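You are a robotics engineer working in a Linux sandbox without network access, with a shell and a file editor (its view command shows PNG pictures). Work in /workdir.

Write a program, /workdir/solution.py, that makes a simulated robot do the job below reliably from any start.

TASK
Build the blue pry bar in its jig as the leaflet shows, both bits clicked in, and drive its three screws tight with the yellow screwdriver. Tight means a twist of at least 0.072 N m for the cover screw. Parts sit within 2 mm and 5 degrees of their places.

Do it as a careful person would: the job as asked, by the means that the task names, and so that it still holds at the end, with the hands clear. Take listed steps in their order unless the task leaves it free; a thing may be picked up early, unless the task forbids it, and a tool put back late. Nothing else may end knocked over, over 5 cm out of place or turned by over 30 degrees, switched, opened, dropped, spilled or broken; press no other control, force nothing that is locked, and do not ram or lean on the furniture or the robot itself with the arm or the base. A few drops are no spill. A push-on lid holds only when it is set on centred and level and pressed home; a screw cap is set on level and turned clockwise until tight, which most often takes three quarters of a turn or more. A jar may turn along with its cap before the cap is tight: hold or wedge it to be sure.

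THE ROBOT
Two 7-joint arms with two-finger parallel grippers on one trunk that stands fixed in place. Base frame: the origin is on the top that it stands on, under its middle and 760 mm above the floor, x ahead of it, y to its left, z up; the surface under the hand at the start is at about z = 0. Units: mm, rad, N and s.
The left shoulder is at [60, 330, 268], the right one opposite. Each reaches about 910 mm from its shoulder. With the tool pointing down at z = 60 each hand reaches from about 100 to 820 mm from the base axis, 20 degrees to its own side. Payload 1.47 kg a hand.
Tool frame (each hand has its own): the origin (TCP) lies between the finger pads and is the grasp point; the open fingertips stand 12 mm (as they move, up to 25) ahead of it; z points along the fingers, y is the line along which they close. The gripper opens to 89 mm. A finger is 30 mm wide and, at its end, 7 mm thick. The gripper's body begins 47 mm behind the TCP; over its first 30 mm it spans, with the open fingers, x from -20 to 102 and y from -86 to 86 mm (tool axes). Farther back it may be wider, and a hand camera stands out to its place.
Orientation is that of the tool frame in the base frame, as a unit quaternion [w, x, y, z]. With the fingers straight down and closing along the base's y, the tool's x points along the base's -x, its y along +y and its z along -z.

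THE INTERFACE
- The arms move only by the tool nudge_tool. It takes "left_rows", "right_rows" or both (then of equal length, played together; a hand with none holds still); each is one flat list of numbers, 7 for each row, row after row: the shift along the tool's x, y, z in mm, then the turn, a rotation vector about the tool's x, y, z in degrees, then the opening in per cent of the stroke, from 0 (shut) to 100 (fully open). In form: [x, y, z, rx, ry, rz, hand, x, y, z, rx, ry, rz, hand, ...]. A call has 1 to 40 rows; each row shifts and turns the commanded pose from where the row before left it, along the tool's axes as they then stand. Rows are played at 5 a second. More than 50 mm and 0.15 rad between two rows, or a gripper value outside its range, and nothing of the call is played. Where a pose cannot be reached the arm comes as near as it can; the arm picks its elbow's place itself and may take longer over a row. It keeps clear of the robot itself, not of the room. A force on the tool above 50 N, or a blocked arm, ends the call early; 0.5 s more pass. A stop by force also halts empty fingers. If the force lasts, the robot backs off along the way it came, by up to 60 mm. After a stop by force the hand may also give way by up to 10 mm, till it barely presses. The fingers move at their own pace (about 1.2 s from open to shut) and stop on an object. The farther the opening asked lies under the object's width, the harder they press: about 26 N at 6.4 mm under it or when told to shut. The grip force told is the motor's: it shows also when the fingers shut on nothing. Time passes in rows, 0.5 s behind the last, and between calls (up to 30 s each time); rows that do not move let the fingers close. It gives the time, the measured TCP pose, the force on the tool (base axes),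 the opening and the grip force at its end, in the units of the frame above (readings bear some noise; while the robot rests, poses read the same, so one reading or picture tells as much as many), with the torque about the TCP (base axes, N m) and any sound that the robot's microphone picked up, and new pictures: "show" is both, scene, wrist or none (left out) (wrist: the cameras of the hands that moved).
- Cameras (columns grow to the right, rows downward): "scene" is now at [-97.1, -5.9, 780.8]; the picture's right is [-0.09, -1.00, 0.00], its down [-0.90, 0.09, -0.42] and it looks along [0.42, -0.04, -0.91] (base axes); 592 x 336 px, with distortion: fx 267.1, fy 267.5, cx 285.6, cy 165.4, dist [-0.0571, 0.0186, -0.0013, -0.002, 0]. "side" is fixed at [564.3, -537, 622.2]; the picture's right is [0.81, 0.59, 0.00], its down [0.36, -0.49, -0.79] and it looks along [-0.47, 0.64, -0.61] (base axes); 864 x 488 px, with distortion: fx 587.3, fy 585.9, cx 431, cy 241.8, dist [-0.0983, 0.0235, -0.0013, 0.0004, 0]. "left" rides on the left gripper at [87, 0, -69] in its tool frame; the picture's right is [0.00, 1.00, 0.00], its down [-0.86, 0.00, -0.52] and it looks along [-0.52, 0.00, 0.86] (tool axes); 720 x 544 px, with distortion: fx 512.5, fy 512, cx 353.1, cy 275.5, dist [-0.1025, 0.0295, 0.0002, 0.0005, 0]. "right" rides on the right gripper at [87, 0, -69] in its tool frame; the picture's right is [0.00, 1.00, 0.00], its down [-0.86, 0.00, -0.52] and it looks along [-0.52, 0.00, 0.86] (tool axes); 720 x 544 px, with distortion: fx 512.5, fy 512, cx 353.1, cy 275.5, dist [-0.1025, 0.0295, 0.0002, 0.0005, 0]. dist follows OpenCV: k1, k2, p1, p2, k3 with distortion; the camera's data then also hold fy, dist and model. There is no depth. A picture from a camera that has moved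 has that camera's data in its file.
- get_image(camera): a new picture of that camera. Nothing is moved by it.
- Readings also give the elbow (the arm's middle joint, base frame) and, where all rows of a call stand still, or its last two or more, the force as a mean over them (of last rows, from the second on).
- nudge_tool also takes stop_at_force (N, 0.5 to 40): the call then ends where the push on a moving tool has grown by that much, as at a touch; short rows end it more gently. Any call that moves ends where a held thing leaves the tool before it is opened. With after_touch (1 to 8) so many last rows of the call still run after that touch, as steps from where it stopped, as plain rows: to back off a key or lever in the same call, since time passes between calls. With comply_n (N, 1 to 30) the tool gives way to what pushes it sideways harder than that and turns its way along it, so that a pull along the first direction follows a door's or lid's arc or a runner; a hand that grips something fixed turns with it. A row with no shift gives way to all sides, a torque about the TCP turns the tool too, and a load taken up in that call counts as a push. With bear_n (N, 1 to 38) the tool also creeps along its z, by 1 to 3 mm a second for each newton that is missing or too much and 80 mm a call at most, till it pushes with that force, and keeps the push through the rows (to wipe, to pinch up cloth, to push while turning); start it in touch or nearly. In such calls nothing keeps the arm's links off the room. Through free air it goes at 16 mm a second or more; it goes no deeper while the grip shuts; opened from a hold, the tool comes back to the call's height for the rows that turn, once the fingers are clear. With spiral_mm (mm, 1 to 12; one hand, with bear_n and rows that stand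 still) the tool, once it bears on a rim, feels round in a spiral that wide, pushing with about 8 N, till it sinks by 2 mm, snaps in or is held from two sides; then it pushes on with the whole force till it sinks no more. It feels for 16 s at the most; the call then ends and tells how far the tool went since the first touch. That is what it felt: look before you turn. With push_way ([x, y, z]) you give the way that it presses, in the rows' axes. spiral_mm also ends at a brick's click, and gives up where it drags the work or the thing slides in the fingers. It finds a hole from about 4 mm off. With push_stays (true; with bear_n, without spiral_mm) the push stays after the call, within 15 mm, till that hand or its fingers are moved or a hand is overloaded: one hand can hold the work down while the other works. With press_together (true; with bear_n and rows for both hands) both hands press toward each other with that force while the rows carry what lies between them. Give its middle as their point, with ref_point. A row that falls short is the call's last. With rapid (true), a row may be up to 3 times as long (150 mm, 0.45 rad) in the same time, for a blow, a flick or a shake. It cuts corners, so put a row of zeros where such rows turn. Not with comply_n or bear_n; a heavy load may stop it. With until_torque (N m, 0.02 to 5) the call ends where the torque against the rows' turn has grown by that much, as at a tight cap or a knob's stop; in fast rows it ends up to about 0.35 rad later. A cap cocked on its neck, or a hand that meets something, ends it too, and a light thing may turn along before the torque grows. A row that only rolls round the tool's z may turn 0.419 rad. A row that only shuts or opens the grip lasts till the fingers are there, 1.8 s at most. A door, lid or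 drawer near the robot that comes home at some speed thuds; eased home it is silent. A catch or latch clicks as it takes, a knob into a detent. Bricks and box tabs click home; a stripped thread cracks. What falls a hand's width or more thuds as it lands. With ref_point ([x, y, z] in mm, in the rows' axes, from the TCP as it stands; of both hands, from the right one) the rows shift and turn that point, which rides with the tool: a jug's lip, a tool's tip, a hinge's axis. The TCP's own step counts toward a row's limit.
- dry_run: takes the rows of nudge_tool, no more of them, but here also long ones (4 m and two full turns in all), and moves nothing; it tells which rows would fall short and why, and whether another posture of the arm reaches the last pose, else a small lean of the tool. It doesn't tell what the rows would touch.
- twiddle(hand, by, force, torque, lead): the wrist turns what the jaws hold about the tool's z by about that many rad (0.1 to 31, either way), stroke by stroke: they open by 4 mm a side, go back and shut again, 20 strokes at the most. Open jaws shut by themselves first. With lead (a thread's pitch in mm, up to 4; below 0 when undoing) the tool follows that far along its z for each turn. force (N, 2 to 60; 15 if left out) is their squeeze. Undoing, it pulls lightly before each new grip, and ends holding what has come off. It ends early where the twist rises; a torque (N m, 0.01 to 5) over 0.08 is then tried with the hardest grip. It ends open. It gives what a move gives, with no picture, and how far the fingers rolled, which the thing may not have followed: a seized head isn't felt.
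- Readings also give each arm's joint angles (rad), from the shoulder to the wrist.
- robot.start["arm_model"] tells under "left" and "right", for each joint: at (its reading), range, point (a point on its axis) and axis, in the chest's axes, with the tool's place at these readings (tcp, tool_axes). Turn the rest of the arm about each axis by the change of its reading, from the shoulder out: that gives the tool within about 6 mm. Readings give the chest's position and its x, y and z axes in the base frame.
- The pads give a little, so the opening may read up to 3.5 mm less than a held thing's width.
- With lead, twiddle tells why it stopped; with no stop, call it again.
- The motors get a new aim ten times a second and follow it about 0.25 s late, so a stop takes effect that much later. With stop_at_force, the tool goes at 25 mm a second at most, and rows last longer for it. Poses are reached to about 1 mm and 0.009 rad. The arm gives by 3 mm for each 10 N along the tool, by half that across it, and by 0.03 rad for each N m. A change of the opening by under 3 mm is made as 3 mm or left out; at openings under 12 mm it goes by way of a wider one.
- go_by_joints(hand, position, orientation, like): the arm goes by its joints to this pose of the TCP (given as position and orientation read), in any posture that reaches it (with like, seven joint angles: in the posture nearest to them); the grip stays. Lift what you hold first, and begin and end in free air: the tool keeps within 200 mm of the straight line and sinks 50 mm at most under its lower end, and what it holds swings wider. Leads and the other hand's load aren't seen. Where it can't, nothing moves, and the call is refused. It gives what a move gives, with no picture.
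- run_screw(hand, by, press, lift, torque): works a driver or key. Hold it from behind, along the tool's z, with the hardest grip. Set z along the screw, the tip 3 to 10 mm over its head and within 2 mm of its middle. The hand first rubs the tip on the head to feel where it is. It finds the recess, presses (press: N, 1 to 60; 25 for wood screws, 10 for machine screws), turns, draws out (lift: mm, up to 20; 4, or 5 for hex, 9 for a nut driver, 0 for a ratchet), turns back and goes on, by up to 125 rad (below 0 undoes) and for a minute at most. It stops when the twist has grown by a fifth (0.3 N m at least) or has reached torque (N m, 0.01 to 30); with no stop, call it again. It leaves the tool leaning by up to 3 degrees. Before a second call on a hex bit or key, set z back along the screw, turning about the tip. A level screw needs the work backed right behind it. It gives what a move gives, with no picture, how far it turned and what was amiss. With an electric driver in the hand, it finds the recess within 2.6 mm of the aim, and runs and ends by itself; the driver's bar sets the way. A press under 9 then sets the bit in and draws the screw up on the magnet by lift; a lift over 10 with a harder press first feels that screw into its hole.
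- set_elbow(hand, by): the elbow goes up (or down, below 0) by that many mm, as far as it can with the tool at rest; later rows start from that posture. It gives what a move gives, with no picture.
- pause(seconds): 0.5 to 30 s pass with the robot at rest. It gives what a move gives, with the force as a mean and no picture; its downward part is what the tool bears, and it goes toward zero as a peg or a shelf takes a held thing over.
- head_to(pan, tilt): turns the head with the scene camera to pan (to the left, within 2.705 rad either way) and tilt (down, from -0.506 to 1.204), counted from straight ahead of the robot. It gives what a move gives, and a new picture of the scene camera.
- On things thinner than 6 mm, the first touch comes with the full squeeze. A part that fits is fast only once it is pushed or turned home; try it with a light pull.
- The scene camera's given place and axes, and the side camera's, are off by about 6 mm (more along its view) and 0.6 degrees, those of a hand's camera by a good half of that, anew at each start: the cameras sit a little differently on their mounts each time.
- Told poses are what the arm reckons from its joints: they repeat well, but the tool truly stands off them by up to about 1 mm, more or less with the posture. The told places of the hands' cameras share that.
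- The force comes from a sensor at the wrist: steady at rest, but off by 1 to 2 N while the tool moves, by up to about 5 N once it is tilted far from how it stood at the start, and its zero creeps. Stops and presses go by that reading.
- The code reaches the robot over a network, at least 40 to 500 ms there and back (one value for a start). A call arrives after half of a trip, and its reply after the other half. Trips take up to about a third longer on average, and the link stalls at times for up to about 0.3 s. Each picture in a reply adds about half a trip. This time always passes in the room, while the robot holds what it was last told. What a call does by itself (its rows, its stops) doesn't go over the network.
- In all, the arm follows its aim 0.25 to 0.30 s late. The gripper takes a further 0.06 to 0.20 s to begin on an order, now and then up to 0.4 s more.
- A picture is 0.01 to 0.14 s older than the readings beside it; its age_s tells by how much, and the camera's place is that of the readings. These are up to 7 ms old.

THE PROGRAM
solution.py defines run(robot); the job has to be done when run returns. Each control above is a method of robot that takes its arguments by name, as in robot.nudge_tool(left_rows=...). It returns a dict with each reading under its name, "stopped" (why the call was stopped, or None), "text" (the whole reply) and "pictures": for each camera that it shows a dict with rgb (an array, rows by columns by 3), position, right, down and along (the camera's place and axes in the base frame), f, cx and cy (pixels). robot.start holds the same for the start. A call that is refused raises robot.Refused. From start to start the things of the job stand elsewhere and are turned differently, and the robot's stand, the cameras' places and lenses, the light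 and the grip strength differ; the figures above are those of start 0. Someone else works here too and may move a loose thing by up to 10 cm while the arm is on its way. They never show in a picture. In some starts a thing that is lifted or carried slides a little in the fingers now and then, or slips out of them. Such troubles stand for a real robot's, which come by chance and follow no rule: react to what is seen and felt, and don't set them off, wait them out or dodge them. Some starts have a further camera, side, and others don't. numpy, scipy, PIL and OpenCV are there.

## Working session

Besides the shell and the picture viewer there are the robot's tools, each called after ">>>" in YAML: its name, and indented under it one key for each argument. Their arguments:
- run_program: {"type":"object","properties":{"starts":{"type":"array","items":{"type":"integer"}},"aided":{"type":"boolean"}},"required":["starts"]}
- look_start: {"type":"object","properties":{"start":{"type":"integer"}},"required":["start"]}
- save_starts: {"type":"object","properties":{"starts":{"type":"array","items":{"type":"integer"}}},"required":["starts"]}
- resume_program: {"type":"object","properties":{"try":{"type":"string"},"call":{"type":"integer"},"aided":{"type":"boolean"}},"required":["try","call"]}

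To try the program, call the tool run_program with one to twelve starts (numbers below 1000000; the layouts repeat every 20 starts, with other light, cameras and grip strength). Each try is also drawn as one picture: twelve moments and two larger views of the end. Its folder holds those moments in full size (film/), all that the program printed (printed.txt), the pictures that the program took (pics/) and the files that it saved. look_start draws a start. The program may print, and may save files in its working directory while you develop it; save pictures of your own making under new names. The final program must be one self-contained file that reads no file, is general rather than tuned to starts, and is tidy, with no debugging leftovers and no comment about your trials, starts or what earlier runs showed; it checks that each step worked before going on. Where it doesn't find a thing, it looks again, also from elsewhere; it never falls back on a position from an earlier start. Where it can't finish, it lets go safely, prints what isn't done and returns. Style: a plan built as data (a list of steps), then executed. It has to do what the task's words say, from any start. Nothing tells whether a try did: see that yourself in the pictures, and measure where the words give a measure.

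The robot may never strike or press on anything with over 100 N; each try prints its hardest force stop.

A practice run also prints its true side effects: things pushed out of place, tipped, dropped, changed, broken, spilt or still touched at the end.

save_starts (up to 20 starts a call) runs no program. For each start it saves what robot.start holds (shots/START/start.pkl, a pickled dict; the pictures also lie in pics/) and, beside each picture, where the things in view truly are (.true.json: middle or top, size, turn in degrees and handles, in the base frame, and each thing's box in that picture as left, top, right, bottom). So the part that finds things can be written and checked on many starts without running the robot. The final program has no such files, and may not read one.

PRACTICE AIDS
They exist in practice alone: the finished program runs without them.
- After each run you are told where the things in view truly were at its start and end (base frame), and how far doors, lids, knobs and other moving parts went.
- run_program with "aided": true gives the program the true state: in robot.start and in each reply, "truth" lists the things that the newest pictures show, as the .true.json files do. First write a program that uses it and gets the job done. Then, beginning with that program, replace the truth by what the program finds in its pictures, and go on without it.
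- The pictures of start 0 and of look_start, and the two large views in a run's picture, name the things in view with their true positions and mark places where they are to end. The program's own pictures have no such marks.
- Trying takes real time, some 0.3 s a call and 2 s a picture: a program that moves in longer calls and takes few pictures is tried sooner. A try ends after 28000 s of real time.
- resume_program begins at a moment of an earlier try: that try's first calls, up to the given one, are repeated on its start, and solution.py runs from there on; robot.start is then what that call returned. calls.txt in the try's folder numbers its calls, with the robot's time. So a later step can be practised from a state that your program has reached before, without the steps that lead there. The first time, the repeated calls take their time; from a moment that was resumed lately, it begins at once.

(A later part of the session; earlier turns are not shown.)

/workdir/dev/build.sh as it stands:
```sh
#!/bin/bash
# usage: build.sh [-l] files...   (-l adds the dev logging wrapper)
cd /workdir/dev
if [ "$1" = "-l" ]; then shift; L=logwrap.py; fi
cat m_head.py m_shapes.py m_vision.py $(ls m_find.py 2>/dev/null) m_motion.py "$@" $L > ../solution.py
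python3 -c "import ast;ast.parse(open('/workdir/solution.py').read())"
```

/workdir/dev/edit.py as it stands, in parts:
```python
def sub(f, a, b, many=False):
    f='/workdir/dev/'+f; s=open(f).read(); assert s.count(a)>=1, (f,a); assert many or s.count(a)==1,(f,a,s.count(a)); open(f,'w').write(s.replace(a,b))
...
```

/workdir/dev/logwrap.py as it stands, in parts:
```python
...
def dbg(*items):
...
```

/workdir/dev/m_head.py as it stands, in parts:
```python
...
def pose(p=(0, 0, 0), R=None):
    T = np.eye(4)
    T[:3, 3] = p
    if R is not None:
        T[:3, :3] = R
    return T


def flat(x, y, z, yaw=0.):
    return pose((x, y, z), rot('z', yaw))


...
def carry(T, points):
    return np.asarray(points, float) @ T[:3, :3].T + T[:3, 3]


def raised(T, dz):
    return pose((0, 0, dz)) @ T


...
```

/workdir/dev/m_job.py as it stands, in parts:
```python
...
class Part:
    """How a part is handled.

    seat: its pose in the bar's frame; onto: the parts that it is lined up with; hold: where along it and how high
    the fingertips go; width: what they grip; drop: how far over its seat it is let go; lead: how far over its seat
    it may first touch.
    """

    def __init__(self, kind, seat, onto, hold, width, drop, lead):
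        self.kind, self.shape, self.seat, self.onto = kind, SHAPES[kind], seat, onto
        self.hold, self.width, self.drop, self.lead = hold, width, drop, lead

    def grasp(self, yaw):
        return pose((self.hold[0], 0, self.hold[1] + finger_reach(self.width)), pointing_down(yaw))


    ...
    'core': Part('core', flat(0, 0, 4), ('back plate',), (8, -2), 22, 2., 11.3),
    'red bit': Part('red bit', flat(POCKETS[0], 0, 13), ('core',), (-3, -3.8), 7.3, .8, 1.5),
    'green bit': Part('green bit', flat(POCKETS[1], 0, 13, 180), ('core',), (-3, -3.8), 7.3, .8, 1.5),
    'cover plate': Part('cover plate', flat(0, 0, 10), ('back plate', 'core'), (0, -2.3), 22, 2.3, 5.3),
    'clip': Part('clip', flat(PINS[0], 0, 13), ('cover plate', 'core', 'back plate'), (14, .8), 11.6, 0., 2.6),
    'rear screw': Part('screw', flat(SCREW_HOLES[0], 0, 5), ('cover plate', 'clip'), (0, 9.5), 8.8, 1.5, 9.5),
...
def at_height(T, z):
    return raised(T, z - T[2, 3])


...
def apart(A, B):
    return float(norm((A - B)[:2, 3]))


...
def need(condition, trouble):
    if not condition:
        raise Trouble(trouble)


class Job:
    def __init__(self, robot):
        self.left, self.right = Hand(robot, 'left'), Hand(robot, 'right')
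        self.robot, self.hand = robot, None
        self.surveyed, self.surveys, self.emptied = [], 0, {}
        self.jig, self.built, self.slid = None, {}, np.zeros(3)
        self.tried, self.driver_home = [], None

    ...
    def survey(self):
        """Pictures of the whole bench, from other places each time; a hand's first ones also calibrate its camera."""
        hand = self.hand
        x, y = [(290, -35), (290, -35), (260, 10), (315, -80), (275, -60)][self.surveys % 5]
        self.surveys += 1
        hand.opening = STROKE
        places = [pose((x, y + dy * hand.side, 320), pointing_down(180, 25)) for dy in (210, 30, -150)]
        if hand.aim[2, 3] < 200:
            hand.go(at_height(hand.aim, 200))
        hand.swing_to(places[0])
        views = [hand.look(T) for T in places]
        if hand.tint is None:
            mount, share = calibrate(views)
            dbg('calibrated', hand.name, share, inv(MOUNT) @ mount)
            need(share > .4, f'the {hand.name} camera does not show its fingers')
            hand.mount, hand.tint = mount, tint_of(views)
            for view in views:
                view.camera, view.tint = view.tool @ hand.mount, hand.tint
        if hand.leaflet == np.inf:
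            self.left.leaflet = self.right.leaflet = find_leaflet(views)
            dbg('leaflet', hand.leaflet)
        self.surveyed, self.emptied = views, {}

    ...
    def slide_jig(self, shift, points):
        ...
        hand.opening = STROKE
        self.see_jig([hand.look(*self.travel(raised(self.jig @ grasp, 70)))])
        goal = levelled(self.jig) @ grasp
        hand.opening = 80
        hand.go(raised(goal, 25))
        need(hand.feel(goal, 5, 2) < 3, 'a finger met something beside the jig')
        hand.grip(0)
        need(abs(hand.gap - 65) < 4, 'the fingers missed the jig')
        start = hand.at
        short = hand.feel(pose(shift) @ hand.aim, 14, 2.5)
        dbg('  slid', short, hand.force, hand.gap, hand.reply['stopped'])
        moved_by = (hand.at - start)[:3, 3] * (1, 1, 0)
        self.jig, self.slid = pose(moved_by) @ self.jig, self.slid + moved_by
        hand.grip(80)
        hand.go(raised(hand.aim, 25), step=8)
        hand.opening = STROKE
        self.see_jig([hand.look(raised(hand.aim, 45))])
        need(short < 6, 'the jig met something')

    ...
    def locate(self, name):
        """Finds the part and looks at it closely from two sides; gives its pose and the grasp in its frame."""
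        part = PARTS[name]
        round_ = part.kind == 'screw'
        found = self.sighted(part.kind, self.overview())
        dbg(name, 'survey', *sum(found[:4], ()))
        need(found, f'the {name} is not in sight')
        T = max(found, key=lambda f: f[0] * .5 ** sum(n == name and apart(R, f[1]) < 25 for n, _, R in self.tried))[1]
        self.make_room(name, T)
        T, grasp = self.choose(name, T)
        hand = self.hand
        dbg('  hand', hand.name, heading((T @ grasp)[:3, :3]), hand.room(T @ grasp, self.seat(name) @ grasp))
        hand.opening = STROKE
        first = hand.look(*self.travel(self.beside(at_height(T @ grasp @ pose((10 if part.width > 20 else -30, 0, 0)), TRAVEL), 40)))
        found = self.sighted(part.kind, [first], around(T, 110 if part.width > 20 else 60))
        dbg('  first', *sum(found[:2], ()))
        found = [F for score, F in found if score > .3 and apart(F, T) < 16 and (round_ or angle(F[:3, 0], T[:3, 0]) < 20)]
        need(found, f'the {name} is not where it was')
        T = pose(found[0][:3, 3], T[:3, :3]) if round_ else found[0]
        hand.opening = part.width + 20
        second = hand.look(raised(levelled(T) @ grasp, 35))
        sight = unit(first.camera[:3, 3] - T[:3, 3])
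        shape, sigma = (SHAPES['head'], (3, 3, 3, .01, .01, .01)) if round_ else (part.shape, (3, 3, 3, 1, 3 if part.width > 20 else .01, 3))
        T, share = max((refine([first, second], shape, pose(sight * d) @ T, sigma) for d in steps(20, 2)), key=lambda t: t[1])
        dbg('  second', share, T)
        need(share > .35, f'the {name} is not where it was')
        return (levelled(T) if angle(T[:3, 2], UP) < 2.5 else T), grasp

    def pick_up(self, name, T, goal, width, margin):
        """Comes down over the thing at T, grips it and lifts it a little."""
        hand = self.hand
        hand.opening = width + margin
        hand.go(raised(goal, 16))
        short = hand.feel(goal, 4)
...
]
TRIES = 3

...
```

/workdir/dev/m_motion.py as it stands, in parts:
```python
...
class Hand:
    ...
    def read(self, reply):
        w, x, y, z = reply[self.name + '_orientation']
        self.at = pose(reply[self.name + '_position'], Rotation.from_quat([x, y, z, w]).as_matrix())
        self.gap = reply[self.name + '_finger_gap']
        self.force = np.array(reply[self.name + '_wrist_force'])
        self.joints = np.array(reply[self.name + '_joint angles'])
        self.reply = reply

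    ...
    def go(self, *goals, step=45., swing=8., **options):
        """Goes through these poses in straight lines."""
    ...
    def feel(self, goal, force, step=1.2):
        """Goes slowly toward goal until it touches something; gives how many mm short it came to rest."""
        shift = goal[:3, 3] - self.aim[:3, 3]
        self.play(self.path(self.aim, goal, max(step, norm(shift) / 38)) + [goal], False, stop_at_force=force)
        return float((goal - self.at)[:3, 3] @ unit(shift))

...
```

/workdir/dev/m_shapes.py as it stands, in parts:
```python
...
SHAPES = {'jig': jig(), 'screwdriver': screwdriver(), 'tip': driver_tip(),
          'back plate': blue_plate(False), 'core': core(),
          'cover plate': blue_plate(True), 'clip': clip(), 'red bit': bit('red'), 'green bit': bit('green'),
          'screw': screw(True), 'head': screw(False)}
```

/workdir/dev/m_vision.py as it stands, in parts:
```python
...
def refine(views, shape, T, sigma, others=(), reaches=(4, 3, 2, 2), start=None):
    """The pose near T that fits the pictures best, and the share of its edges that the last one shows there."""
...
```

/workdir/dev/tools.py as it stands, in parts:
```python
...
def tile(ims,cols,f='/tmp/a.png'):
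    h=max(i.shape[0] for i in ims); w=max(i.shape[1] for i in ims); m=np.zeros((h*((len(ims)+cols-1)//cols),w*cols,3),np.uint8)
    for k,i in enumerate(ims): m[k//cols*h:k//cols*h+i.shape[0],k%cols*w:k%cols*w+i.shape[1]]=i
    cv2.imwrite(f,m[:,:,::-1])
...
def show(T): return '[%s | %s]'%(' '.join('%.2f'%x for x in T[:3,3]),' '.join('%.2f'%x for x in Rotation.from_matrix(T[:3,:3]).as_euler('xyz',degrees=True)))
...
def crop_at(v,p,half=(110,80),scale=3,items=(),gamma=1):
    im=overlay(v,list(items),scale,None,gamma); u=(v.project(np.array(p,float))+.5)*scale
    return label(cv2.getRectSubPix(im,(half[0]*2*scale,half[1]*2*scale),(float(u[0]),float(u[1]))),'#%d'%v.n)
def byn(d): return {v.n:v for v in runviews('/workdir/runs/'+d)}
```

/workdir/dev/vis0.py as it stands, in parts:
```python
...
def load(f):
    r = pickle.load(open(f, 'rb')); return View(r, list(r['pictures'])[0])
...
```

```bash
cd /workdir; cat dev/m_shapes.py; cat dev/tools.py
```

```text
# ---------------------------------------------------------------- what the things look like

class Shape:
    """A thing as a camera sees it: points on its edges, convex solids that hide edges, and spots of known colour.

    An edge row holds a point, a tangent, the normals of its two faces, and whether it shows as a line when both
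    faces are in view. Otherwise it shows only as an outline.
    """

    def __init__(self):
        self.edges = np.zeros((0, 13))
        self.solids = []
        self.corners = np.zeros((0, 3))
        self.spots = []

    def line(self, a, b, n1=UP, n2=UP, mark=True, step=2.):
        a, b = np.array(a, float), np.array(b, float)
        n = max(1, int(norm(b - a) / step))
        points = a + np.outer((np.arange(n) + .5) / n, b - a)
        rest = np.tile([*unit(b - a), *unit(n1), *unit(n2), mark], (n, 1))
        self.edges = np.vstack([self.edges, np.c_[points, rest]])

    def outline(self, ring, z, mark=False, step=2.):
        """The rim of a level face that lies on the left of the ring."""
        for a, b in zip(ring, [*ring[1:], ring[0]]):
            out = np.array([b[1] - a[1], a[0] - b[0], 0.])
            self.line((*a, z), (*b, z), UP, unit(out) - .03 * UP, mark, step)

    def circle(self, x, y, z, r, n=16):
        for a in np.arange(n) * 2 * np.pi / n:
            c, s = np.cos(a), np.sin(a)
            self.edges = np.vstack([self.edges, [x + r * c, y + r * s, z, -s, c, 0, *UP, *UP, 1]])

    def solid(self, points):
        points = np.array(points, float)
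        self.solids.append(np.unique(ConvexHull(points).equations.round(5), axis=0))
        self.corners = np.vstack([self.corners, points])

    def prism(self, ring, low, high):
        self.solid([(*p, z) for p in ring for z in (low, high)])

    def lathe(self, profile, place=np.eye(4), sides=24, marks=(), facets=False, step=2., section=1.):
        """A body turned about the z of place; profile is a list of (z, radius), marks the z of visible rings."""
        a = np.arange(sides) * 2 * np.pi / sides
        u, v = section * np.cos(a), section * np.sin(a)
        rings = np.array([carry(place, np.c_[r * u, r * v, np.full(sides, z)]) for z, r in profile])
        faces = unit(np.cross(np.roll(rings[:-1], -1, 1) - rings[:-1], rings[1:] - rings[:-1]))
        cap = np.tile(place[:3, 2], (1, sides, 1))
        faces = np.concatenate([-cap, faces, cap])
        for i, (z, _) in enumerate(profile):
            for j in range(sides):
                self.line(rings[i, j], rings[i, (j + 1) % sides], faces[i, j], faces[i + 1, j], z in marks, step)
                if i:
                    self.line(rings[i - 1, j], rings[i, j], faces[i, j - 1], faces[i, j], facets, step)
        for i in range(len(profile) - 1):
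            self.solid(rings[i:i + 2].reshape(-1, 3))

    def add(self, other, T):
        """Takes in the edges and solids of another shape that stands at T."""
        turned = (other.edges[:, 3:12].reshape(-1, 3) @ T[:3, :3].T).reshape(-1, 9)
        self.edges = np.vstack([self.edges, np.c_[carry(T, other.edges[:, :3]), turned, other.edges[:, 12]]])
        self.solids += [planes @ inv(T) for planes in other.solids]
        self.corners = np.vstack([self.corners, carry(T, other.corners)])

    def paint(self, colour, xs, ys, z):
        """Spots that have this colour; 'not blue' and the like for spots that do not."""
        self.spots.append((colour, np.array([(x, y, z) for x in xs for y in ys], float)))


def box(x0, x1, y0, y1):
    return [(x0, y0), (x1, y0), (x1, y1), (x0, y1)]


ALONG_X = pose(R=rot('y', 90) @ rot('z', 90))

# The three plates share one frame: x runs to the pry tip, z = 0 is the underside.
SCREW_HOLES = (-65.5, -11.5, 70.5)
PINS = (-54.5, 60.)
POCKETS = (10., 40.)
DRIVER_LENGTH = 204.
NOTCH = [(-44.6, -11), (-44.2, -9.2), (-46, -7.7), (-44.6, -5.8), (-39.2, -4.1), (-36, -4.4), (-25.3, -11)]
NOSE = [(73.6, -11), (79.5, -6.1), (79.5, 6.1), (73.6, 11)]


def blue_plate(cover):
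    s, top = Shape(), 3 if cover else 4
    s.outline([(-79.5, -11), *NOTCH, *NOSE, (-79.5, 11)], top)
    for x in SCREW_HOLES:
        s.circle(x, 0, top, 2.9 if cover else 2.35)
    s.paint('blue', np.arange(-74, 71, 12), [7.5], top)
    s.paint('blue', [-74, -62, -50, *np.arange(-20, 71, 12)], [-7.5], top)
    s.paint('not blue', [-40, -36], [-8.5], top)
    s.paint('not blue', np.arange(-70, 71, 20), [-16, 16], top)
    s.paint('not blue', [-84, 84], [-6, 0, 6], top)
    s.paint('not blue' if cover else 'blue', np.arange(0, 51, 10), [0], top)
    if cover:
        for part in (box(-79.5, -4.6, -4, 11), box(-25, 73.6, -11, -4.8), box(-5, 73.6, 4.8, 11), box(54.6, 79.5, -6, 6)):
            s.prism(part, 0, top)
        s.outline(box(-4.6, 54.6, -4.8, 4.8)[::-1], top, mark=True)
        for x in PINS:
            s.circle(x, 0, top, 2., 12)
    else:
        s.prism(box(-79.5, 73.6, -4, 11), 0, top)
        s.prism(box(-25, 73.6, -11, 0), 0, top)
        for x in PINS:
            s.lathe([(top, 1.5), (12.5, 1.5), (15.3, .8)], pose((x, 0, 0)), sides=12)
    return s


def core():
    s = Shape()
    ring = [(-79.4, -11), *NOTCH, (87.1, -11), (87.1, 11), (-79.4, 11)]
    s.outline(ring, 6)
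    s.edges = s.edges[s.edges[:, 0] < 87]
    s.line((87.1, -11, 6), (87.1, 11, 6))
    s.line((106.5, -10.7, 1), (106.5, 10.7, 1))
    for y in (-1, 1):
        s.line((87.1, 11 * y, 6), (106.5, 10.7 * y, 1), UP, (0, y, 0), False)
    s.prism(box(-79.4, 87.1, -4, 11), 0, 6)
    s.prism(box(-25, 87.1, -11, 0), 0, 6)
    s.solid([(x, y, z) for x, h in ((87.1, 6), (106.5, 1)) for y in (-10.7, 10.7) for z in (0, h)])
    for x in SCREW_HOLES:
        s.circle(x, 0, 6, 2.9)
    for x in PINS:
        s.circle(x, 0, 6, 2., 12)
    for x, colour in zip(POCKETS, ('red', 'green')):
        s.outline(box(x - 14, x + 14, -4.3, 4.3)[::-1], 6)
        for y in (-7.6, 7.6):
            s.circle(x, y, 6, 1.9, 12)
        s.paint(colour, [x], [-7.6, 7.6], 6)
    s.paint('grey', [-74, -48, -30, -20, 25, 65, 80], [-2, 7], 6)
    return s


def clip():
    """Its origin is under its pin hole."""
    s = Shape()
    back = [(-17.9, 1.2), (4.7, 1.2), (9., 5.8), (26.5, 5.8), (32.3, 1.3), (35., 2.8)]
    for (x0, z0), (x1, z1) in zip(back, back[1:]):
        top = (z0 - z1, 0, x1 - x0)
        s.solid([(x, y, z - d) for x, z in ((x0, z0), (x1, z1)) for y in (-5.9, 5.9) for d in (0, 1.2)])
        s.line((x0, -5.9, z0), (x0, 5.9, z0), top, top, step=1.5)
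        for y in (-5.9, 5.9):
            s.line((x0, y, z0), (x1, y, z1), top, (0, y, 0), step=1.5)
    s.line((35, -5.9, 2.8), (35, 5.9, 2.8), step=1.5)
    s.circle(-11, 0, 1.2, 2.95)
    s.circle(0, 0, 1.2, 2., 12)
    s.paint('gold', [-16, -5.5, 3], [-4, 4], 1.2)
    s.paint('gold', [12, 18, 24], [-3.5, 0, 3.5], 5.8)
    s.paint('not gold', [-12, 0, 12, 24], [-9, 9], 1.2)
    return s


def bit(colour):
    """Its origin is the middle of its axis; x runs to its tip."""
    s = Shape()
    s.lathe([(-12.4, 3.2), (-11.8, 3.67), (-5.7, 3.67), (-.4, 3.67)], ALONG_X, 6, (-12.4, -5.7, -.4), True, 1.)
    if colour == 'red':
        s.solid([(x, y, z * h) for x, h in ((0, 2.4), (12.5, .4)) for y in (-2.2, 2.2) for z in (-1, 1)])
        s.line((12.5, -2.9, .4), (12.5, 2.9, .4), step=1.)
        for y in (-2.95, 2.95):
            s.line((0, y, 0), (12.5, y, .4), step=1.)
    else:
        s.lathe([(0, 2.95), (7.8, 2.95), (12.5, .4)], ALONG_X, step=1.)
    s.paint(colour, [-4.4, -3, -1.7], [-2, 0, 2], 2.8)
    s.paint('not ' + colour, [-9, 3], [-2, 0, 2], 2.8)
    s.paint('grey', [-10, -8, 2, 4, 6, 8, 10], [0], 2.4)
    return s


def screw(whole):
    """Its origin is the end of its shank; z runs to its head."""
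    s = Shape()
    s.lathe([(11, 4.45), (14.2, 4.45), (15.3, 4.15), (16, 3.65)], marks=(16,), step=1.)
    s.circle(0, 0, 16, 2.7, 24)
    if whole:
        s.lathe([(0, 2.), (.7, 2.4), (11, 2.4)], step=.6)
    return s


def jig():
    """Its origin is on the bench under its middle; x runs the way its arrow points."""
    s = Shape()
    s.outline(box(-109.7, 109.7, -32.8, 32.8), 16, step=3.)
    s.outline(box(-92.7, 65.8, -7.85, 7.85), 22.2, mark=True)
    s.outline([(84.2, -8.05), (102.2, 0), (84.2, 8.05)], 16, mark=True, step=1.5)
    s.prism(box(-110, 110, -33, 33), 0, 16)
    s.prism(box(-92.7, 65.8, -7.85, 7.85), 16, 22)
    for x, y, top, r in [(x, y, 29.3, 1.4) for x, y in (*box(-75.9, 40.1, -14.5, 14.5), (-96.4, 0))] + [(69.5, 0, 25.6, 1.8)]:
        s.lathe([(16, 3), (top - 3.5, 3), (top, r)], pose((x, y, 0)), sides=12, marks=(top,), step=3.)
    s.paint('yellow', [88, 92], [-2.5, 0, 2.5], 16)
    s.paint('not yellow', [88, 96], [-12, 12], 16)
    s.paint('grey', np.arange(-100, 101, 25), [-28, 26], 16)
    return s


def screwdriver():
    """Its origin is the middle of its butt; x runs to its tip. The handle is a rounded square."""
    s = Shape()
    s.lathe([(104, 2.8), (200, 2.8), (DRIVER_LENGTH, .5)], ALONG_X, sides=16)
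    a = np.arange(24) * np.pi / 12
    section = 1 - .037 * np.cos(a) + .022 * np.sin(a) + .035 * np.cos(2 * a) - .044 * np.cos(4 * a) + .023 * np.sin(4 * a)
    handle = [(0, 3.7), (1.2, 9.4), (3.8, 13.3), (8.6, 16.3), (17.4, 16.3), (41, 16.1), (54, 16), (66.2, 14.7),
              (78.5, 12.2), (85.2, 12.4), (94.2, 13.3), (99.2, 12.3), (102, 10), (102.9, 3.1)]
    s.lathe(handle, ALONG_X, marks=(17.4, 78.5), step=3., section=section)
    s.paint('yellow', [7, 13, 85, 92, 99], [-7, 0, 7], 10)
    s.paint('not yellow', [25, 40, 55, 70, 112], [-7, 7], 10)
    return s


def driver_tip():
    """The outline of the screwdriver's end for the hand that holds it; its origin is the point, its axes the tool's."""
    s = Shape()
    for side in (-1, 1):
        s.line((0, 2.9 * side, -24), (0, 2.9 * side, -5), (1, 0, 0), (1, 0, 0), step=1.5)
        s.line((-1, 2.5 * side, 0), (-.5, .9 * side, 0), (1, 0, 0), (1, 0, 0), step=.2)
    return s


def finger_reach(gap):
    """How far the fingertips stand ahead of the TCP at this opening."""
    return float(np.interp(gap, [0, 20, 32, 45, 67, 89], [25, 25.2, 24.8, 23.6, 19.3, 12]))


def fingers(gap):
    """Both fingers in the tool frame, with the edges that show as their outline in the hand's own camera."""
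    s = Shape()
    tip = finger_reach(gap)
    for side in (-1, 1):
        s.prism(box(-15.5, 15.5, side * gap / 2, side * (gap / 2 + 8)), -60, tip + .5)
        s.prism(box(-15.5, 15.5, side * gap / 2, side * (gap / 2 + 10)), -60, tip - 17)
        for ends in ([(-9, 0, -1.7), (9, 0, -1.7)], [(-14.35, 0, -7), (-14.43, 0, -32)], [(13, 3, .45), (13, 6, .45)],
                     [(15, 7.52, -5), (15, 7.52, -15)], [(15, 8.46, -22), (15, 8.57, -36)]):
            s.line(*[(x, side * (gap / 2 + y), tip + z) for x, y, z in ends], (1, 0, 0), (1, 0, 0), step=.8)
    return s


SHAPES = {'jig': jig(), 'screwdriver': screwdriver(), 'tip': driver_tip(),
          'back plate': blue_plate(False), 'core': core(),
          'cover plate': blue_plate(True), 'clip': clip(), 'red bit': bit('red'), 'green bit': bit('green'),
          'screw': screw(True), 'head': screw(False)}
import pickle,glob,os,sys,json,time
D='/workdir/dev/'
for m in ['m_head','m_shapes','m_vision','m_find','m_motion','m_job']:
    if os.path.exists(D+m+'.py'): exec(compile(open(D+m+'.py').read(),D+m+'.py','exec'))
MOUNT0=pose((87,0,-69),rot('y',-31.17)@rot('z',90))
def told(p):
    U,_,Vt=np.linalg.svd(np.array([p['right'],p['down'],p['along']]).T); return pose(p['position'],U@Vt)
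def oldview(f,cam=None,gap=88.9):
    r=pickle.load(open(f,'rb')); p=list(r['pictures'].values())[0]
    v=View(p,told(p)@inv(MOUNT0),gap,MOUNT0,np.zeros(2))
    if cam is not None: v.camera=cam
    return v
def overlay(v,items,scale=2,crop=None,gamma=1):
    im=cv2.resize((255*(v.rgb/255.)**gamma).astype(np.uint8),None,fx=scale,fy=scale,interpolation=cv2.INTER_CUBIC); allu=[]
    for k,(S,T) in enumerate(items):
        P,Tn=v.edges(S,T,[o for j,o in enumerate(items) if j!=k])
        if not len(P): continue
        uv,n=v.normals(T,P,Tn); a,st=v.seek(uv,n,2)
        for u,ok in zip(uv,(abs(a)<1)&(st>7)):
            cv2.circle(im,tuple(int(x) for x in np.round(((u+.5)*scale-.5)*16)),18,(0,255,0) if ok else (255,0,255),-1,cv2.LINE_AA,4)
        allu.append(uv)
    if crop is not None and allu:
        u=np.vstack(allu)*scale; c=(u.min(0)+u.max(0))/2; w,h=crop
        x0=int(np.clip(c[0]-w/2,0,max(0,im.shape[1]-w))); y0=int(np.clip(c[1]-h/2,0,max(0,im.shape[0]-h))); im=im[y0:y0+h,x0:x0+w]
    return im
def tile(ims,cols,f='/tmp/a.png'):
    h=max(i.shape[0] for i in ims); w=max(i.shape[1] for i in ims); m=np.zeros((h*((len(ims)+cols-1)//cols),w*cols,3),np.uint8)
    for k,i in enumerate(ims): m[k//cols*h:k//cols*h+i.shape[0],k%cols*w:k%cols*w+i.shape[1]]=i
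    cv2.imwrite(f,m[:,:,::-1])
def label(im,t):
    im=np.ascontiguousarray(im); cv2.putText(im,t,(4,14),0,.5,(255,255,255),1,cv2.LINE_AA); return im
def show(T): return '[%s | %s]'%(' '.join('%.2f'%x for x in T[:3,3]),' '.join('%.2f'%x for x in Rotation.from_matrix(T[:3,:3]).as_euler('xyz',degrees=True)))
def runviews(d):
    out=[]
    for f in sorted(glob.glob(d+'/v*.pkl')):
        r=pickle.load(open(f,'rb'))
        for c,p in r['pictures'].items():
            if c not in('left','right'): continue
            p=dict(p,rgb=cv2.imdecode(p['rgb'],1))
            w,x,y,z=r[c+'_orientation']; T=pose(r[c+'_position'],Rotation.from_quat([x,y,z,w]).as_matrix())
            v=View(p,T,r[c+'_finger_gap'],r['mounts'][c],r.get('tints',{}).get(c,np.zeros(2))); v.hand=c; v.n=int(f[-7:-4]); v.told=told(p); v.reply=r; out.append(v)
    return out
def small(im,s): return cv2.resize(im,None,fx=s,fy=s,interpolation=cv2.INTER_AREA)
RUNS=sorted(glob.glob('/workdir/runs/007_*'))+sorted(glob.glob('/workdir/runs/008_*'))
TN={'pry bar jig':('jig',0,0),'pry bar back plate':('back plate',0,0),'pry bar core':('core',13.5,0),'pry bar cover plate':('cover plate',0,0),'pocket clip':('clip',8.4,0),'red banded bit':('red bit',0,3.2),'green banded bit':('green bit',0,3.2),'cover screw':('screw',0,0)}
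def truthposes(truth):
    out={}
    for t in truth:
        if t['name'] in TN:
            n,dx,dz=TN[t['name']]
            T=flat(*t['centre'][:2],t['foot_top_z'][0]+dz,t['yaw']+180*(n=='green bit'))@pose((-dx,0,0))
            if n=='screw': out.setdefault('screws',[]).append(T)
            else: out[n]=T
        elif t['name']=='cross screwdriver' and t['size'][0]>195:
            out['screwdriver']=flat(*t['centre'][:2],15.5,t['yaw'])@pose((-102,0,0))
    return out
def runtruth(d):
    tr=json.load(open(d+'/truth.json')); out=truthposes(tr)
    for f in sorted(glob.glob(d+'/v*.pkl')):
        o=truthposes(pickle.load(open(f,'rb')).get('truth') or [])
        for k,v in o.items():
            if k not in out or (k=='screws' and len(v)>len(out[k])): out[k]=v
    return out
def calviews(d):
    M=pickle.load(open('/workdir/dev/mounts.pkl','rb')); V=runviews(d)
    for v in V: v.camera=v.tool@M[d,v.hand]; v.tint=tint_of([u for u in V if u.hand==v.hand][:2])
    return V
def scatter(sets,xr,yr,size=(700,600),grid=.5):
    im=np.full((size[1],size[0],3),255,np.uint8); f=lambda x,y:(int((x-xr[0])/(xr[1]-xr[0])*size[0]),int((yr[1]-y)/(yr[1]-yr[0])*size[1]))
    for x in np.arange(np.ceil(xr[0]/grid)*grid,xr[1],grid): cv2.line(im,f(x,yr[0]),f(x,yr[1]),(220,220,220)); cv2.putText(im,'%.1f'%x,f(x,yr[0]+.02),0,.4,(0,0,0))
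    for y in np.arange(np.ceil(yr[0]/grid)*grid,yr[1],grid): cv2.line(im,f(xr[0],y),f(xr[1],y),(220,220,220)); cv2.putText(im,'%.1f'%y,f(xr[0],y),0,.4,(0,0,0))
    cols=[(255,0,0),(0,160,0),(0,0,255),(255,160,0),(160,0,200),(0,190,190),(120,70,0),(255,0,200),(0,0,0),(150,150,150),(140,220,0)]
    for k,(n,(x,y)) in enumerate(sets.items()):
        for a,b in zip(x,y): cv2.circle(im,f(a,b),1,cols[k%11],-1)
        cv2.putText(im,n,(40,16+15*k),0,.5,cols[k%11])
    return im

def overviews(V): return [v for v in V if v.tool[2,3]>300 and angle(v.tool[:3,2],-UP)>20][:4]
def dbg(*a): pass
def crop_at(v,p,half=(110,80),scale=3,items=(),gamma=1):
    im=overlay(v,list(items),scale,None,gamma); u=(v.project(np.array(p,float))+.5)*scale
    return label(cv2.getRectSubPix(im,(half[0]*2*scale,half[1]*2*scale),(float(u[0]),float(u[1]))),'#%d'%v.n)
def byn(d): return {v.n:v for v in runviews('/workdir/runs/'+d)}
```

```bash
cd /workdir; cat > /tmp/t.py <<'E'
exec(open('/workdir/dev/tools.py').read())
V=byn('025_start40')
tr=json.load(open(sorted(glob.glob('/workdir/shots/0/pics/*scene*.true.json')+glob.glob('/workdir/shots/0/**/*scene*.true.json',recursive=True))[0]))
for t in (tr if isinstance(tr,list) else tr['things']):
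    if 'clip' in t['name'] or 'board' in t['name']: print({k:t[k] for k in t if k!='box'})
S=SHAPES['clip']
for z in (12,13.5,15,16,17):
    T,share=refine([V[116],V[117]],S,flat(201.9,253.5,z,-88),(3,3,3,1,.01,3)); print(z,show(T),share)
T,share=refine([V[116],V[117]],S,flat(201.9,253.5,13.5,-88),(3,3,3,1,.01,3))
tile([crop_at(V[n],carry(T,(8,0,2)),(110,90),3,[(S,T)]) for n in (116,117)],2)
E
timeout 120 python3 /tmp/t.py; grep -n "second" runs/025_start40/dbg.txt | cut -c1-80
```

```text
{'name': 'pocket clip', 'centre': [204.0, 247.0, 19.0], 'size': [53.0, 12.0, 6.0], 'yaw': -88.0, 'tilt': 0, 'foot_top_z': [16.0, 22.0]}
12 [201.94 253.51 13.45 | 0.04 -0.00 -87.91] 0.762589928057554
13.5 [201.94 253.51 13.47 | 0.05 -0.00 -87.93] 0.762589928057554
15 [201.95 253.56 13.56 | 0.07 -0.00 -87.90] 0.7769784172661871
16 [201.93 253.68 13.80 | 0.07 0.00 -88.09] 0.7482014388489209
17 [201.89 253.95 14.44 | 0.06 0.00 -88.29] 0.7122302158273381
10:#10   second 0.86 [247.8 180.0 15.2|0.1 -0.1 92.6]
22:#24   second 0.90 [288.5 187.8 15.1|-0.6 -0.6 -87.7]
34:#38   second 0.73 [204.3 192.0 18.2|-0.0 -0.1 -88.1]
51:#58   second 0.74 [205.7 160.8 18.9|0.0 0.1 92.2]
76:#103   second 0.94 [330.6 181.9 14.6|-0.2 -0.5 -87.7]
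88:#117   second 0.76 [201.9 253.5 13.5|0.1 0.1 -88.0]
102:#147   second 0.55 [227.6 -48.5 39.3|0.5 0.6 -117.2]
```

View /tmp/a.png

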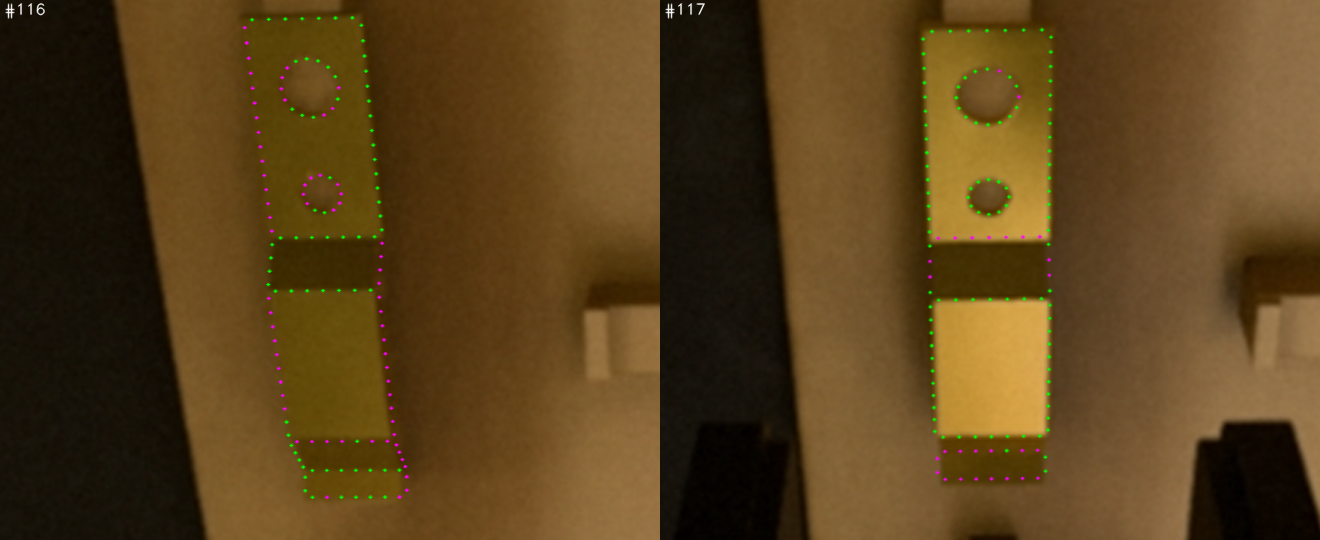

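```bash
cd /workdir; for f in runs/0{1,2}*/dbg.txt; do echo -n "$(basename $(dirname $f)): "; awk '/ survey /{n=$2$3; sub(/survey/,"",n)} /second/{split($6,a,"|"); printf "%s %s  ", n, a[1]}' $f; echo; done | grep -v ": $"; grep -h -A1 "hover off" runs/0{1,2}*/dbg.txt | grep short | cut -c1-30 | wc -l
```

```text
015_start13:  16.7  
016_start13: backplate 14.8  core 15.3  redbit 19.8  greenbit 20.0  coverplate 15.4  clip 16.3  rearscrew 10.4  
017_start0: backplate 16.4  core 15.9  core 18.0  redbit 19.8  greenbit 19.6  coverplate 15.1  clip 17.5  
017_start13: backplate 14.9  core 15.3  redbit 19.9  greenbit 19.4  coverplate 15.2  clip 15.0  rearscrew 11.4  rearscrew -5.7  rearscrew 10.2  middlescrew -7.1  middlescrew 11.3  frontscrew -11.9  frontscrew -5.5  
020_start13:  17.5  
025_start40: backplate 15.2  core 15.1  redbit 18.2  greenbit 18.9  coverplate 14.6  clip 13.5  clip 39.3  
025_start44:  17.5  
025_start53: backplate 15.2  core 15.8  redbit 19.1  greenbit 18.2  coverplate 16.1  
41
```

```bash
cd /workdir; cat dev/edit.py; cat > /tmp/e.py <<'E'
exec(open('/workdir/dev/edit.py').read())
f='/workdir/dev/m_job.py'
sub(f,"[(290, -35), (290, -35), (260, 10), (315, -80), (275, -60)]","[(290, -35), (290, -35), (260, 10), (305, -5), (270, -55)]")
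sub(f,"""        start = hand.at
        short = hand.feel(pose(shift) @ hand.aim, 14, 2.5)
        dbg('  slid', short, hand.force, hand.gap, hand.reply['stopped'])
""","""        start = hand.at
        hand.go(raised(hand.aim, 3.5), step=1.8)
        short = hand.feel(pose(shift) @ hand.aim, 20, 2.5)
        dbg('  slid', short, hand.force, hand.gap, hand.reply['stopped'])
        hand.go(at_height(hand.aim, start[2, 3] + .5), step=1.8)
""")
sub(f,"""        T = max(found, key=lambda f: f[0] * .5 ** sum(n == name and apart(R, f[1]) < 25 for n, _, R in self.tried))[1]
""","""        T = max(found, key=lambda f: f[0] * .5 ** sum(kind == part.kind and apart(U, f[1]) < 12 for kind, U in self.missed))[1]
        self.missed.append((part.kind, T))
""")
sub(f,"""        dbg('  second', share, T)
        need(share > .35, f'the {name} is not where it was')
        return""","""        dbg('  second', share, T)
        need(share > .35, f'the {name} is not where it was')
        self.missed.pop()
        rest = min(part.rests, key=lambda z: abs(z - T[2, 3]), default=np.inf)
        if abs(rest - T[2, 3]) < 3.2:
            sight = second.camera[:3, 3] - T[:3, 3]
            T = refine([first, second], shape, pose(sight * (rest - T[2, 3]) / sight[2]) @ T, (3, 3, .25, *sigma[3:]))[0]
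            dbg('  rests', T)
        return""")
sub(f,"""    it may first touch.
""","""    it may first touch; rests: the heights at which a small part lies on the bench, on the board or in its holder.
""")
sub(f,"width, drop, lead):","width, drop, lead, rests=()):")
sub(f,"self.hold, self.width, self.drop, self.lead = hold, width, drop, lead","self.hold, self.width, self.drop, self.lead, self.rests = hold, width, drop, lead, rests")
sub(f,"(-3, -3.8), 7.3, .8, 1.5),\n    'green","(-3, -3.8), 7.3, .8, 1.5, (3.2, 11.2, 19.2)),\n    'green")
sub(f,"(-3, -3.8), 7.3, .8, 1.5),\n    'cover","(-3, -3.8), 7.3, .8, 1.5, (3.2, 11.2, 19.2)),\n    'cover")
sub(f,"11.6, 0., 2.6)","11.6, 0., 2.6, (0, 8, 16))")
sub(f,"self.tried, self.driver_home = [], None","self.tried, self.missed, self.driver_home = [], [], None")
sub(f,"TRIES = 3","TRIES = 5")
E
python3 /tmp/e.py; dev/build.sh -l m_job.py
```

```text
def sub(f, a, b, many=False):
    f='/workdir/dev/'+f; s=open(f).read(); assert s.count(a)>=1, (f,a); assert many or s.count(a)==1,(f,a,s.count(a)); open(f,'w').write(s.replace(a,b))
def between(f, a, b, new):
    f='/workdir/dev/'+f; s=open(f).read(); i=s.index(a); j=s.index(b,i+1) if b else len(s); open(f,'w').write(s[:i]+new+s[j:])Traceback (most recent call last):
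  File "/tmp/e.py", line 3, in <module>
    sub(f,"[(290, -35), (290, -35), (260, 10), (315, -80), (275, -60)]","[(290, -35), (290, -35), (260, 10), (305, -5), (270, -55)]")
    ~~~^^^^^^^^^^^^^^^^^^^^^^^^^^^^^^^^^^^^^^^^^^^^^^^^^^^^^^^^^^^^^^^^^^^^^^^^^^^^^^^^^^^^^^^^^^^^^^^^^^^^^^^^^^^^^^^^^^^^^^^^^^^^^^
  File "<string>", line 2, in sub
FileNotFoundError: [Errno 2] No such file or directory: '/workdir/dev//workdir/dev/m_job.py'
```

>>> run_program:
  starts: [41,62,64,73]

```text
start 41: the program ran to its end; ended at 163 s after 56 calls; force stops 0; side effects: none; picture: runs/027_start41/film.png
truly, at the start (base frame, mm): pry bar jig middle [235.0, -200.0, 15.0], turned -90.0 degrees; pry bar back plate middle [333.0, 129.0, 27.0], turned 99.0 degrees; pry bar core middle [287.0, 69.0, 19.0], turned -90.0 degrees; pry bar cover plate middle [329.0, 75.0, 17.0], turned -90.0 degrees; pocket clip middle [203.0, 144.0, 19.0], turned -90.0 degrees; red banded bit middle [203.0, 90.0, 19.0], turned -90.0 degrees; green banded bit middle [203.0, 59.0, 19.0], turned -90.0 degrees; cover screw middle [203.0, 26.0, 18.0], turned -90.0 degrees; cover screw middle [203.0, -2.0, 18.0], turned -90.0 degrees; cover screw middle [202.0, -30.0, 18.0], turned -90.0 degrees; pry bar leaflet middle [475.0, -100.0, 133.0], turned -90.0 degrees; steel parts dish middle [360.0, 305.0, 21.0], turned -90.0 degrees; parts board middle [266.0, 69.0, 11.0], turned -90.0 degrees; cross screwdriver middle [337.0, -257.0, 15.0], turned -86.0 degrees; wallet middle [660.0, 70.0, 9.0], turned -83.0 degrees; polishing cloth middle [630.0, 331.0, 1.0], its own corners [[524.0, 432.0, 1.0], [526.0, 237.0, 1.0], [724.0, 237.0, 2.0], [721.0, 432.0, 2.0]], 100% lying open
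truly, at the end (base frame, mm): pry bar jig middle [235.0, -200.0, 15.0], turned -90.0 degrees; pry bar back plate middle [334.0, -355.0, 14.0], turned 91.0 degrees; pry bar core middle [287.0, 69.0, 19.0], turned -90.0 degrees; pry bar cover plate middle [329.0, 75.0, 17.0], turned -90.0 degrees; pocket clip middle [203.0, 144.0, 19.0], turned -90.0 degrees; red banded bit middle [203.0, 90.0, 19.0], turned -90.0 degrees; green banded bit middle [203.0, 59.0, 19.0], turned -90.0 degrees; cover screw middle [203.0, 26.0, 18.0], turned -90.0 degrees; cover screw middle [203.0, -2.0, 18.0], turned -90.0 degrees; cover screw middle [202.0, -30.0, 18.0], turned -90.0 degrees; pry bar leaflet middle [475.0, -100.0, 133.0], turned -90.0 degrees; cross screwdriver middle [337.0, -258.0, 15.0], turned -86.0 degrees; cross screwdriver middle [304.0, -485.0, 11.0], turned 3.0 degrees; parts board middle [266.0, 69.0, 11.0], turned -90.0 degrees; size eight star bit middle [472.0, -482.0, 23.0], turned 0.0 degrees; flat screwdriver middle [309.0, -535.0, 11.0], turned -2.0 degrees
truly, parts that move: kitchen scale tare button slides from 0 (shut) to 2 (open) mm: -0 at the start, -0 to -0 on the way, -0 at the end; calliper slide slides from 0 (shut) to 100 (open) mm: -0 at the start, -0 to -0 on the way, -0 at the end
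Stopped because the left hand stopped short: out of reach. Not done: lay the back plate in the jig; set the core over the pins; lay the red bit in the rear pocket; click the red bit in; lay the green bit in the front pocket; click the green bit in; set the cover plate over the pins; set the clip on the rear pin; set the rear screw in its hole; set the middle screw in its hole; set the front screw in its hole; drive the rear screw tight; drive the middle screw tight; drive the front screw tight; slide the jig back; put the screwdriver back; take the hands clear.

start 62: the program ran to its end; ended at 138 s after 47 calls; force stops 0; side effects: none; picture: runs/027_start62/film.png
truly, at the start (base frame, mm): pry bar jig middle [198.0, -257.0, 15.0], turned -90.0 degrees; pry bar back plate middle [247.0, 93.0, 24.0], turned -92.0 degrees; pry bar core middle [289.0, 86.0, 19.0], turned -92.0 degrees; pry bar cover plate middle [331.0, 90.0, 17.0], turned -92.0 degrees; pocket clip middle [207.0, 163.0, 19.0], turned -92.0 degrees; red banded bit middle [205.0, 109.0, 19.0], turned -92.0 degrees; green banded bit middle [204.0, 78.0, 19.0], turned -92.0 degrees; cover screw middle [218.0, -71.0, 8.0], turned -38.0 degrees; cover screw middle [202.0, 17.0, 18.0], turned -92.0 degrees; cover screw middle [202.0, -11.0, 18.0], turned -92.0 degrees; pry bar leaflet middle [475.0, -100.0, 133.0], turned -90.0 degrees; cross screwdriver middle [302.0, -266.0, 15.0], turned -102.0 degrees; wristwatch middle [610.0, -240.0, 5.0], turned -93.0 degrees; parts board middle [268.0, 87.0, 11.0], turned -92.0 degrees; threadlocker cap middle [585.0, -430.0, 67.0], turned -80.0 degrees; steel parts dish middle [360.0, 305.0, 21.0], turned -90.0 degrees
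truly, at the end (base frame, mm): pry bar jig middle [201.0, -257.0, 15.0], turned -91.0 degrees; pry bar back plate middle [247.0, 93.0, 24.0], turned -92.0 degrees; pry bar core middle [289.0, 86.0, 19.0], turned -92.0 degrees; pry bar cover plate middle [331.0, 90.0, 17.0], turned -92.0 degrees; pocket clip middle [207.0, 163.0, 19.0], turned -92.0 degrees; red banded bit middle [205.0, 109.0, 19.0], turned -92.0 degrees; green banded bit middle [204.0, 78.0, 19.0], turned -92.0 degrees; cover screw middle [218.0, -71.0, 8.0], turned -38.0 degrees; cover screw middle [202.0, 17.0, 18.0], turned -92.0 degrees; cover screw middle [202.0, -11.0, 18.0], turned -92.0 degrees; cross screwdriver middle [302.0, -266.0, 15.0], turned -102.0 degrees; pry bar leaflet middle [475.0, -100.0, 133.0], turned -90.0 degrees; parts board middle [268.0, 87.0, 11.0], turned -92.0 degrees; cross screwdriver middle [304.0, -485.0, 11.0], turned 3.0 degrees; size eight star bit middle [472.0, -482.0, 23.0], turned 0.0 degrees; wristwatch middle [610.0, -240.0, 5.0], turned -93.0 degrees
truly, parts that move: calliper slide slides from 0 (shut) to 100 (open) mm: -0 at the start, -0 to -0 on the way, -0 at the end; kitchen scale tare button slides from 0 (shut) to 2 (open) mm: -0 at the start, -0 to -0 on the way, -0 at the end
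Stopped because the jig met something. Not done: make room at the jig; lay the back plate in the jig; set the core over the pins; lay the red bit in the rear pocket; click the red bit in; lay the green bit in the front pocket; click the green bit in; set the cover plate over the pins; set the clip on the rear pin; set the rear screw in its hole; set the middle screw in its hole; set the front screw in its hole; drive the rear screw tight; drive the middle screw tight; drive the front screw tight; slide the jig back; put the screwdriver back; take the hands clear.

start 64: the program ran to its end; ended at 188 s after 74 calls; force stops 0; side effects: pb driver is still touched; picture: runs/027_start64/film.png
truly, at the start (base frame, mm): pry bar jig middle [185.0, -250.0, 15.0], turned -90.0 degrees; pry bar back plate middle [181.0, 39.0, 24.0], turned -88.0 degrees; pry bar core middle [224.0, 35.0, 19.0], turned -88.0 degrees; pry bar cover plate middle [265.0, 42.0, 17.0], turned -88.0 degrees; pocket clip middle [137.0, 106.0, 19.0], turned -88.0 degrees; red banded bit middle [139.0, 52.0, 19.0], turned -88.0 degrees; green banded bit middle [140.0, 21.0, 19.0], turned -88.0 degrees; threadlocker cap middle [535.0, -480.0, 67.0], turned -80.0 degrees; threadlocker stick middle [535.0, -480.0, 34.0], turned -80.0 degrees; two millimetre hex bit middle [448.0, -532.0, 23.0], turned 0.0 degrees; size eight star bit middle [422.0, -532.0, 23.0], turned 0.0 degrees; two and a half millimetre hex bit middle [448.0, -556.0, 23.0], turned 0.0 degrees; size ten star bit middle [422.0, -556.0, 23.0], turned 0.0 degrees; three millimetre hex bit middle [448.0, -580.0, 23.0], turned 0.0 degrees; size fifteen star bit middle [422.0, -580.0, 23.0], turned 0.0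 degrees; pry bar leaflet middle [412.0, -169.0, 133.0], turned -91.0 degrees
truly, at the end (base frame, mm): pry bar jig middle [189.0, -249.0, 15.0], turned -92.0 degrees; pry bar back plate middle [181.0, 39.0, 24.0], turned -88.0 degrees; pry bar core middle [224.0, 35.0, 19.0], turned -88.0 degrees; pry bar cover plate middle [265.0, 42.0, 17.0], turned -88.0 degrees; pocket clip middle [137.0, 106.0, 19.0], turned -88.0 degrees; red banded bit middle [139.0, 52.0, 19.0], turned -88.0 degrees; green banded bit middle [140.0, 21.0, 19.0], turned -88.0 degrees; cover screw middle [147.0, -109.0, 8.0], turned 80.0 degrees; cover screw middle [177.0, -118.0, 8.0], turned 8.0 degrees; cover screw middle [144.0, -68.0, 18.0], turned -88.0 degrees; cross screwdriver middle [-219.0, -687.0, 318.0], turned -109.0 degrees; pry bar leaflet middle [412.0, -169.0, 133.0], turned -91.0 degrees; wristwatch middle [560.0, -290.0, 5.0], turned -93.0 degrees; parts board middle [203.0, 34.0, 11.0], turned -88.0 degrees; threadlocker cap middle [535.0, -480.0, 67.0], turned -80.0 degrees; threadlocker stick middle [535.0, -480.0, 34.0], turned -80.0 degrees
truly, parts that move: calliper slide slides from 0 (shut) to 100 (open) mm: -0 at the start, -0 to -0 on the way, -0 at the end; surface cleaner bottle trigger turns from 0 (shut) to 20 (open) degrees: -0 at the start, -0 to -0 on the way, -0 at the end; kitchen scale tare button slides from 0 (shut) to 2 (open) mm: -0 at the start, -0 to -0 on the way, -0 at the end
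Stopped because the left hand stopped short: out of reach. Not done: make room at the jig; lay the back plate in the jig; set the core over the pins; lay the red bit in the rear pocket; click the red bit in; lay the green bit in the front pocket; click the green bit in; set the cover plate over the pins; set the clip on the rear pin; set the rear screw in its hole; set the middle screw in its hole; set the front screw in its hole; drive the rear screw tight; drive the middle screw tight; drive the front screw tight; slide the jig back; put the screwdriver back; take the hands clear.

start 73: the program ran to its end; ended at 345 s after 182 calls; force stops 0; side effects: none; picture: runs/027_start73/film.png
truly, at the start (base frame, mm): pry bar jig middle [235.0, -150.0, 15.0], turned -90.0 degrees; pry bar back plate middle [238.0, 118.0, 24.0], turned -85.0 degrees; pry bar core middle [280.0, 116.0, 19.0], turned -85.0 degrees; pry bar cover plate middle [321.0, 126.0, 17.0], turned -85.0 degrees; pocket clip middle [190.0, 183.0, 19.0], turned -85.0 degrees; red banded bit middle [195.0, 129.0, 19.0], turned -85.0 degrees; green banded bit middle [197.0, 98.0, 19.0], turned -85.0 degrees; cover screw middle [200.0, 65.0, 18.0], turned -85.0 degrees; cover screw middle [203.0, 37.0, 18.0], turned -85.0 degrees; cover screw middle [206.0, 9.0, 18.0], turned -85.0 degrees; pry bar leaflet middle [475.0, -50.0, 133.0], turned -90.0 degrees; steel parts dish middle [360.0, 355.0, 21.0], turned -90.0 degrees; parts board middle [259.0, 114.0, 11.0], turned -85.0 degrees; cross screwdriver middle [327.0, -213.0, 15.0], turned -91.0 degrees; wristwatch middle [610.0, -190.0, 5.0], turned -93.0 degrees; wallet middle [660.0, 120.0, 9.0], turned -83.0 degrees
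truly, at the end (base frame, mm): pry bar jig middle [235.0, -150.0, 15.0], turned -90.0 degrees; pry bar back plate middle [235.0, -136.0, 30.0], turned -90.0 degrees; pry bar core middle [235.0, -150.0, 29.0], turned -90.0 degrees; pry bar cover plate middle [321.0, 126.0, 17.0], turned -85.0 degrees; pocket clip middle [190.0, 183.0, 19.0], turned -85.0 degrees; red banded bit middle [235.0, -146.0, 30.0], turned -90.0 degrees; green banded bit middle [235.0, -174.0, 32.0], turned -90.0 degrees; cover screw middle [200.0, 65.0, 18.0], turned -85.0 degrees; cover screw middle [203.0, 37.0, 18.0], turned -85.0 degrees; cover screw middle [206.0, 9.0, 18.0], turned -85.0 degrees; cross screwdriver middle [327.0, -213.0, 15.0], turned -91.0 degrees; pry bar leaflet middle [475.0, -50.0, 133.0], turned -90.0 degrees; cross screwdriver middle [304.0, -435.0, 11.0], turned 3.0 degrees; parts board middle [259.0, 114.0, 11.0], turned -85.0 degrees; flat screwdriver middle [309.0, -485.0, 11.0], turned -2.0 degrees; magnetic bit handle middle [294.0, -535.0, 11.0], turned 1.0 degrees
truly, parts that move: calliper slide slides from 0 (shut) to 100 (open) mm: -0 at the start, -0 to -0 on the way, -0 at the end
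Stopped because the green bit does not click in. Not done: click the green bit in; set the cover plate over the pins; set the clip on the rear pin; set the rear screw in its hole; set the middle screw in its hole; set the front screw in its hole; drive the rear screw tight; drive the middle screw tight; drive the front screw tight; slide the jig back; put the screwdriver back; take the hands clear.
```

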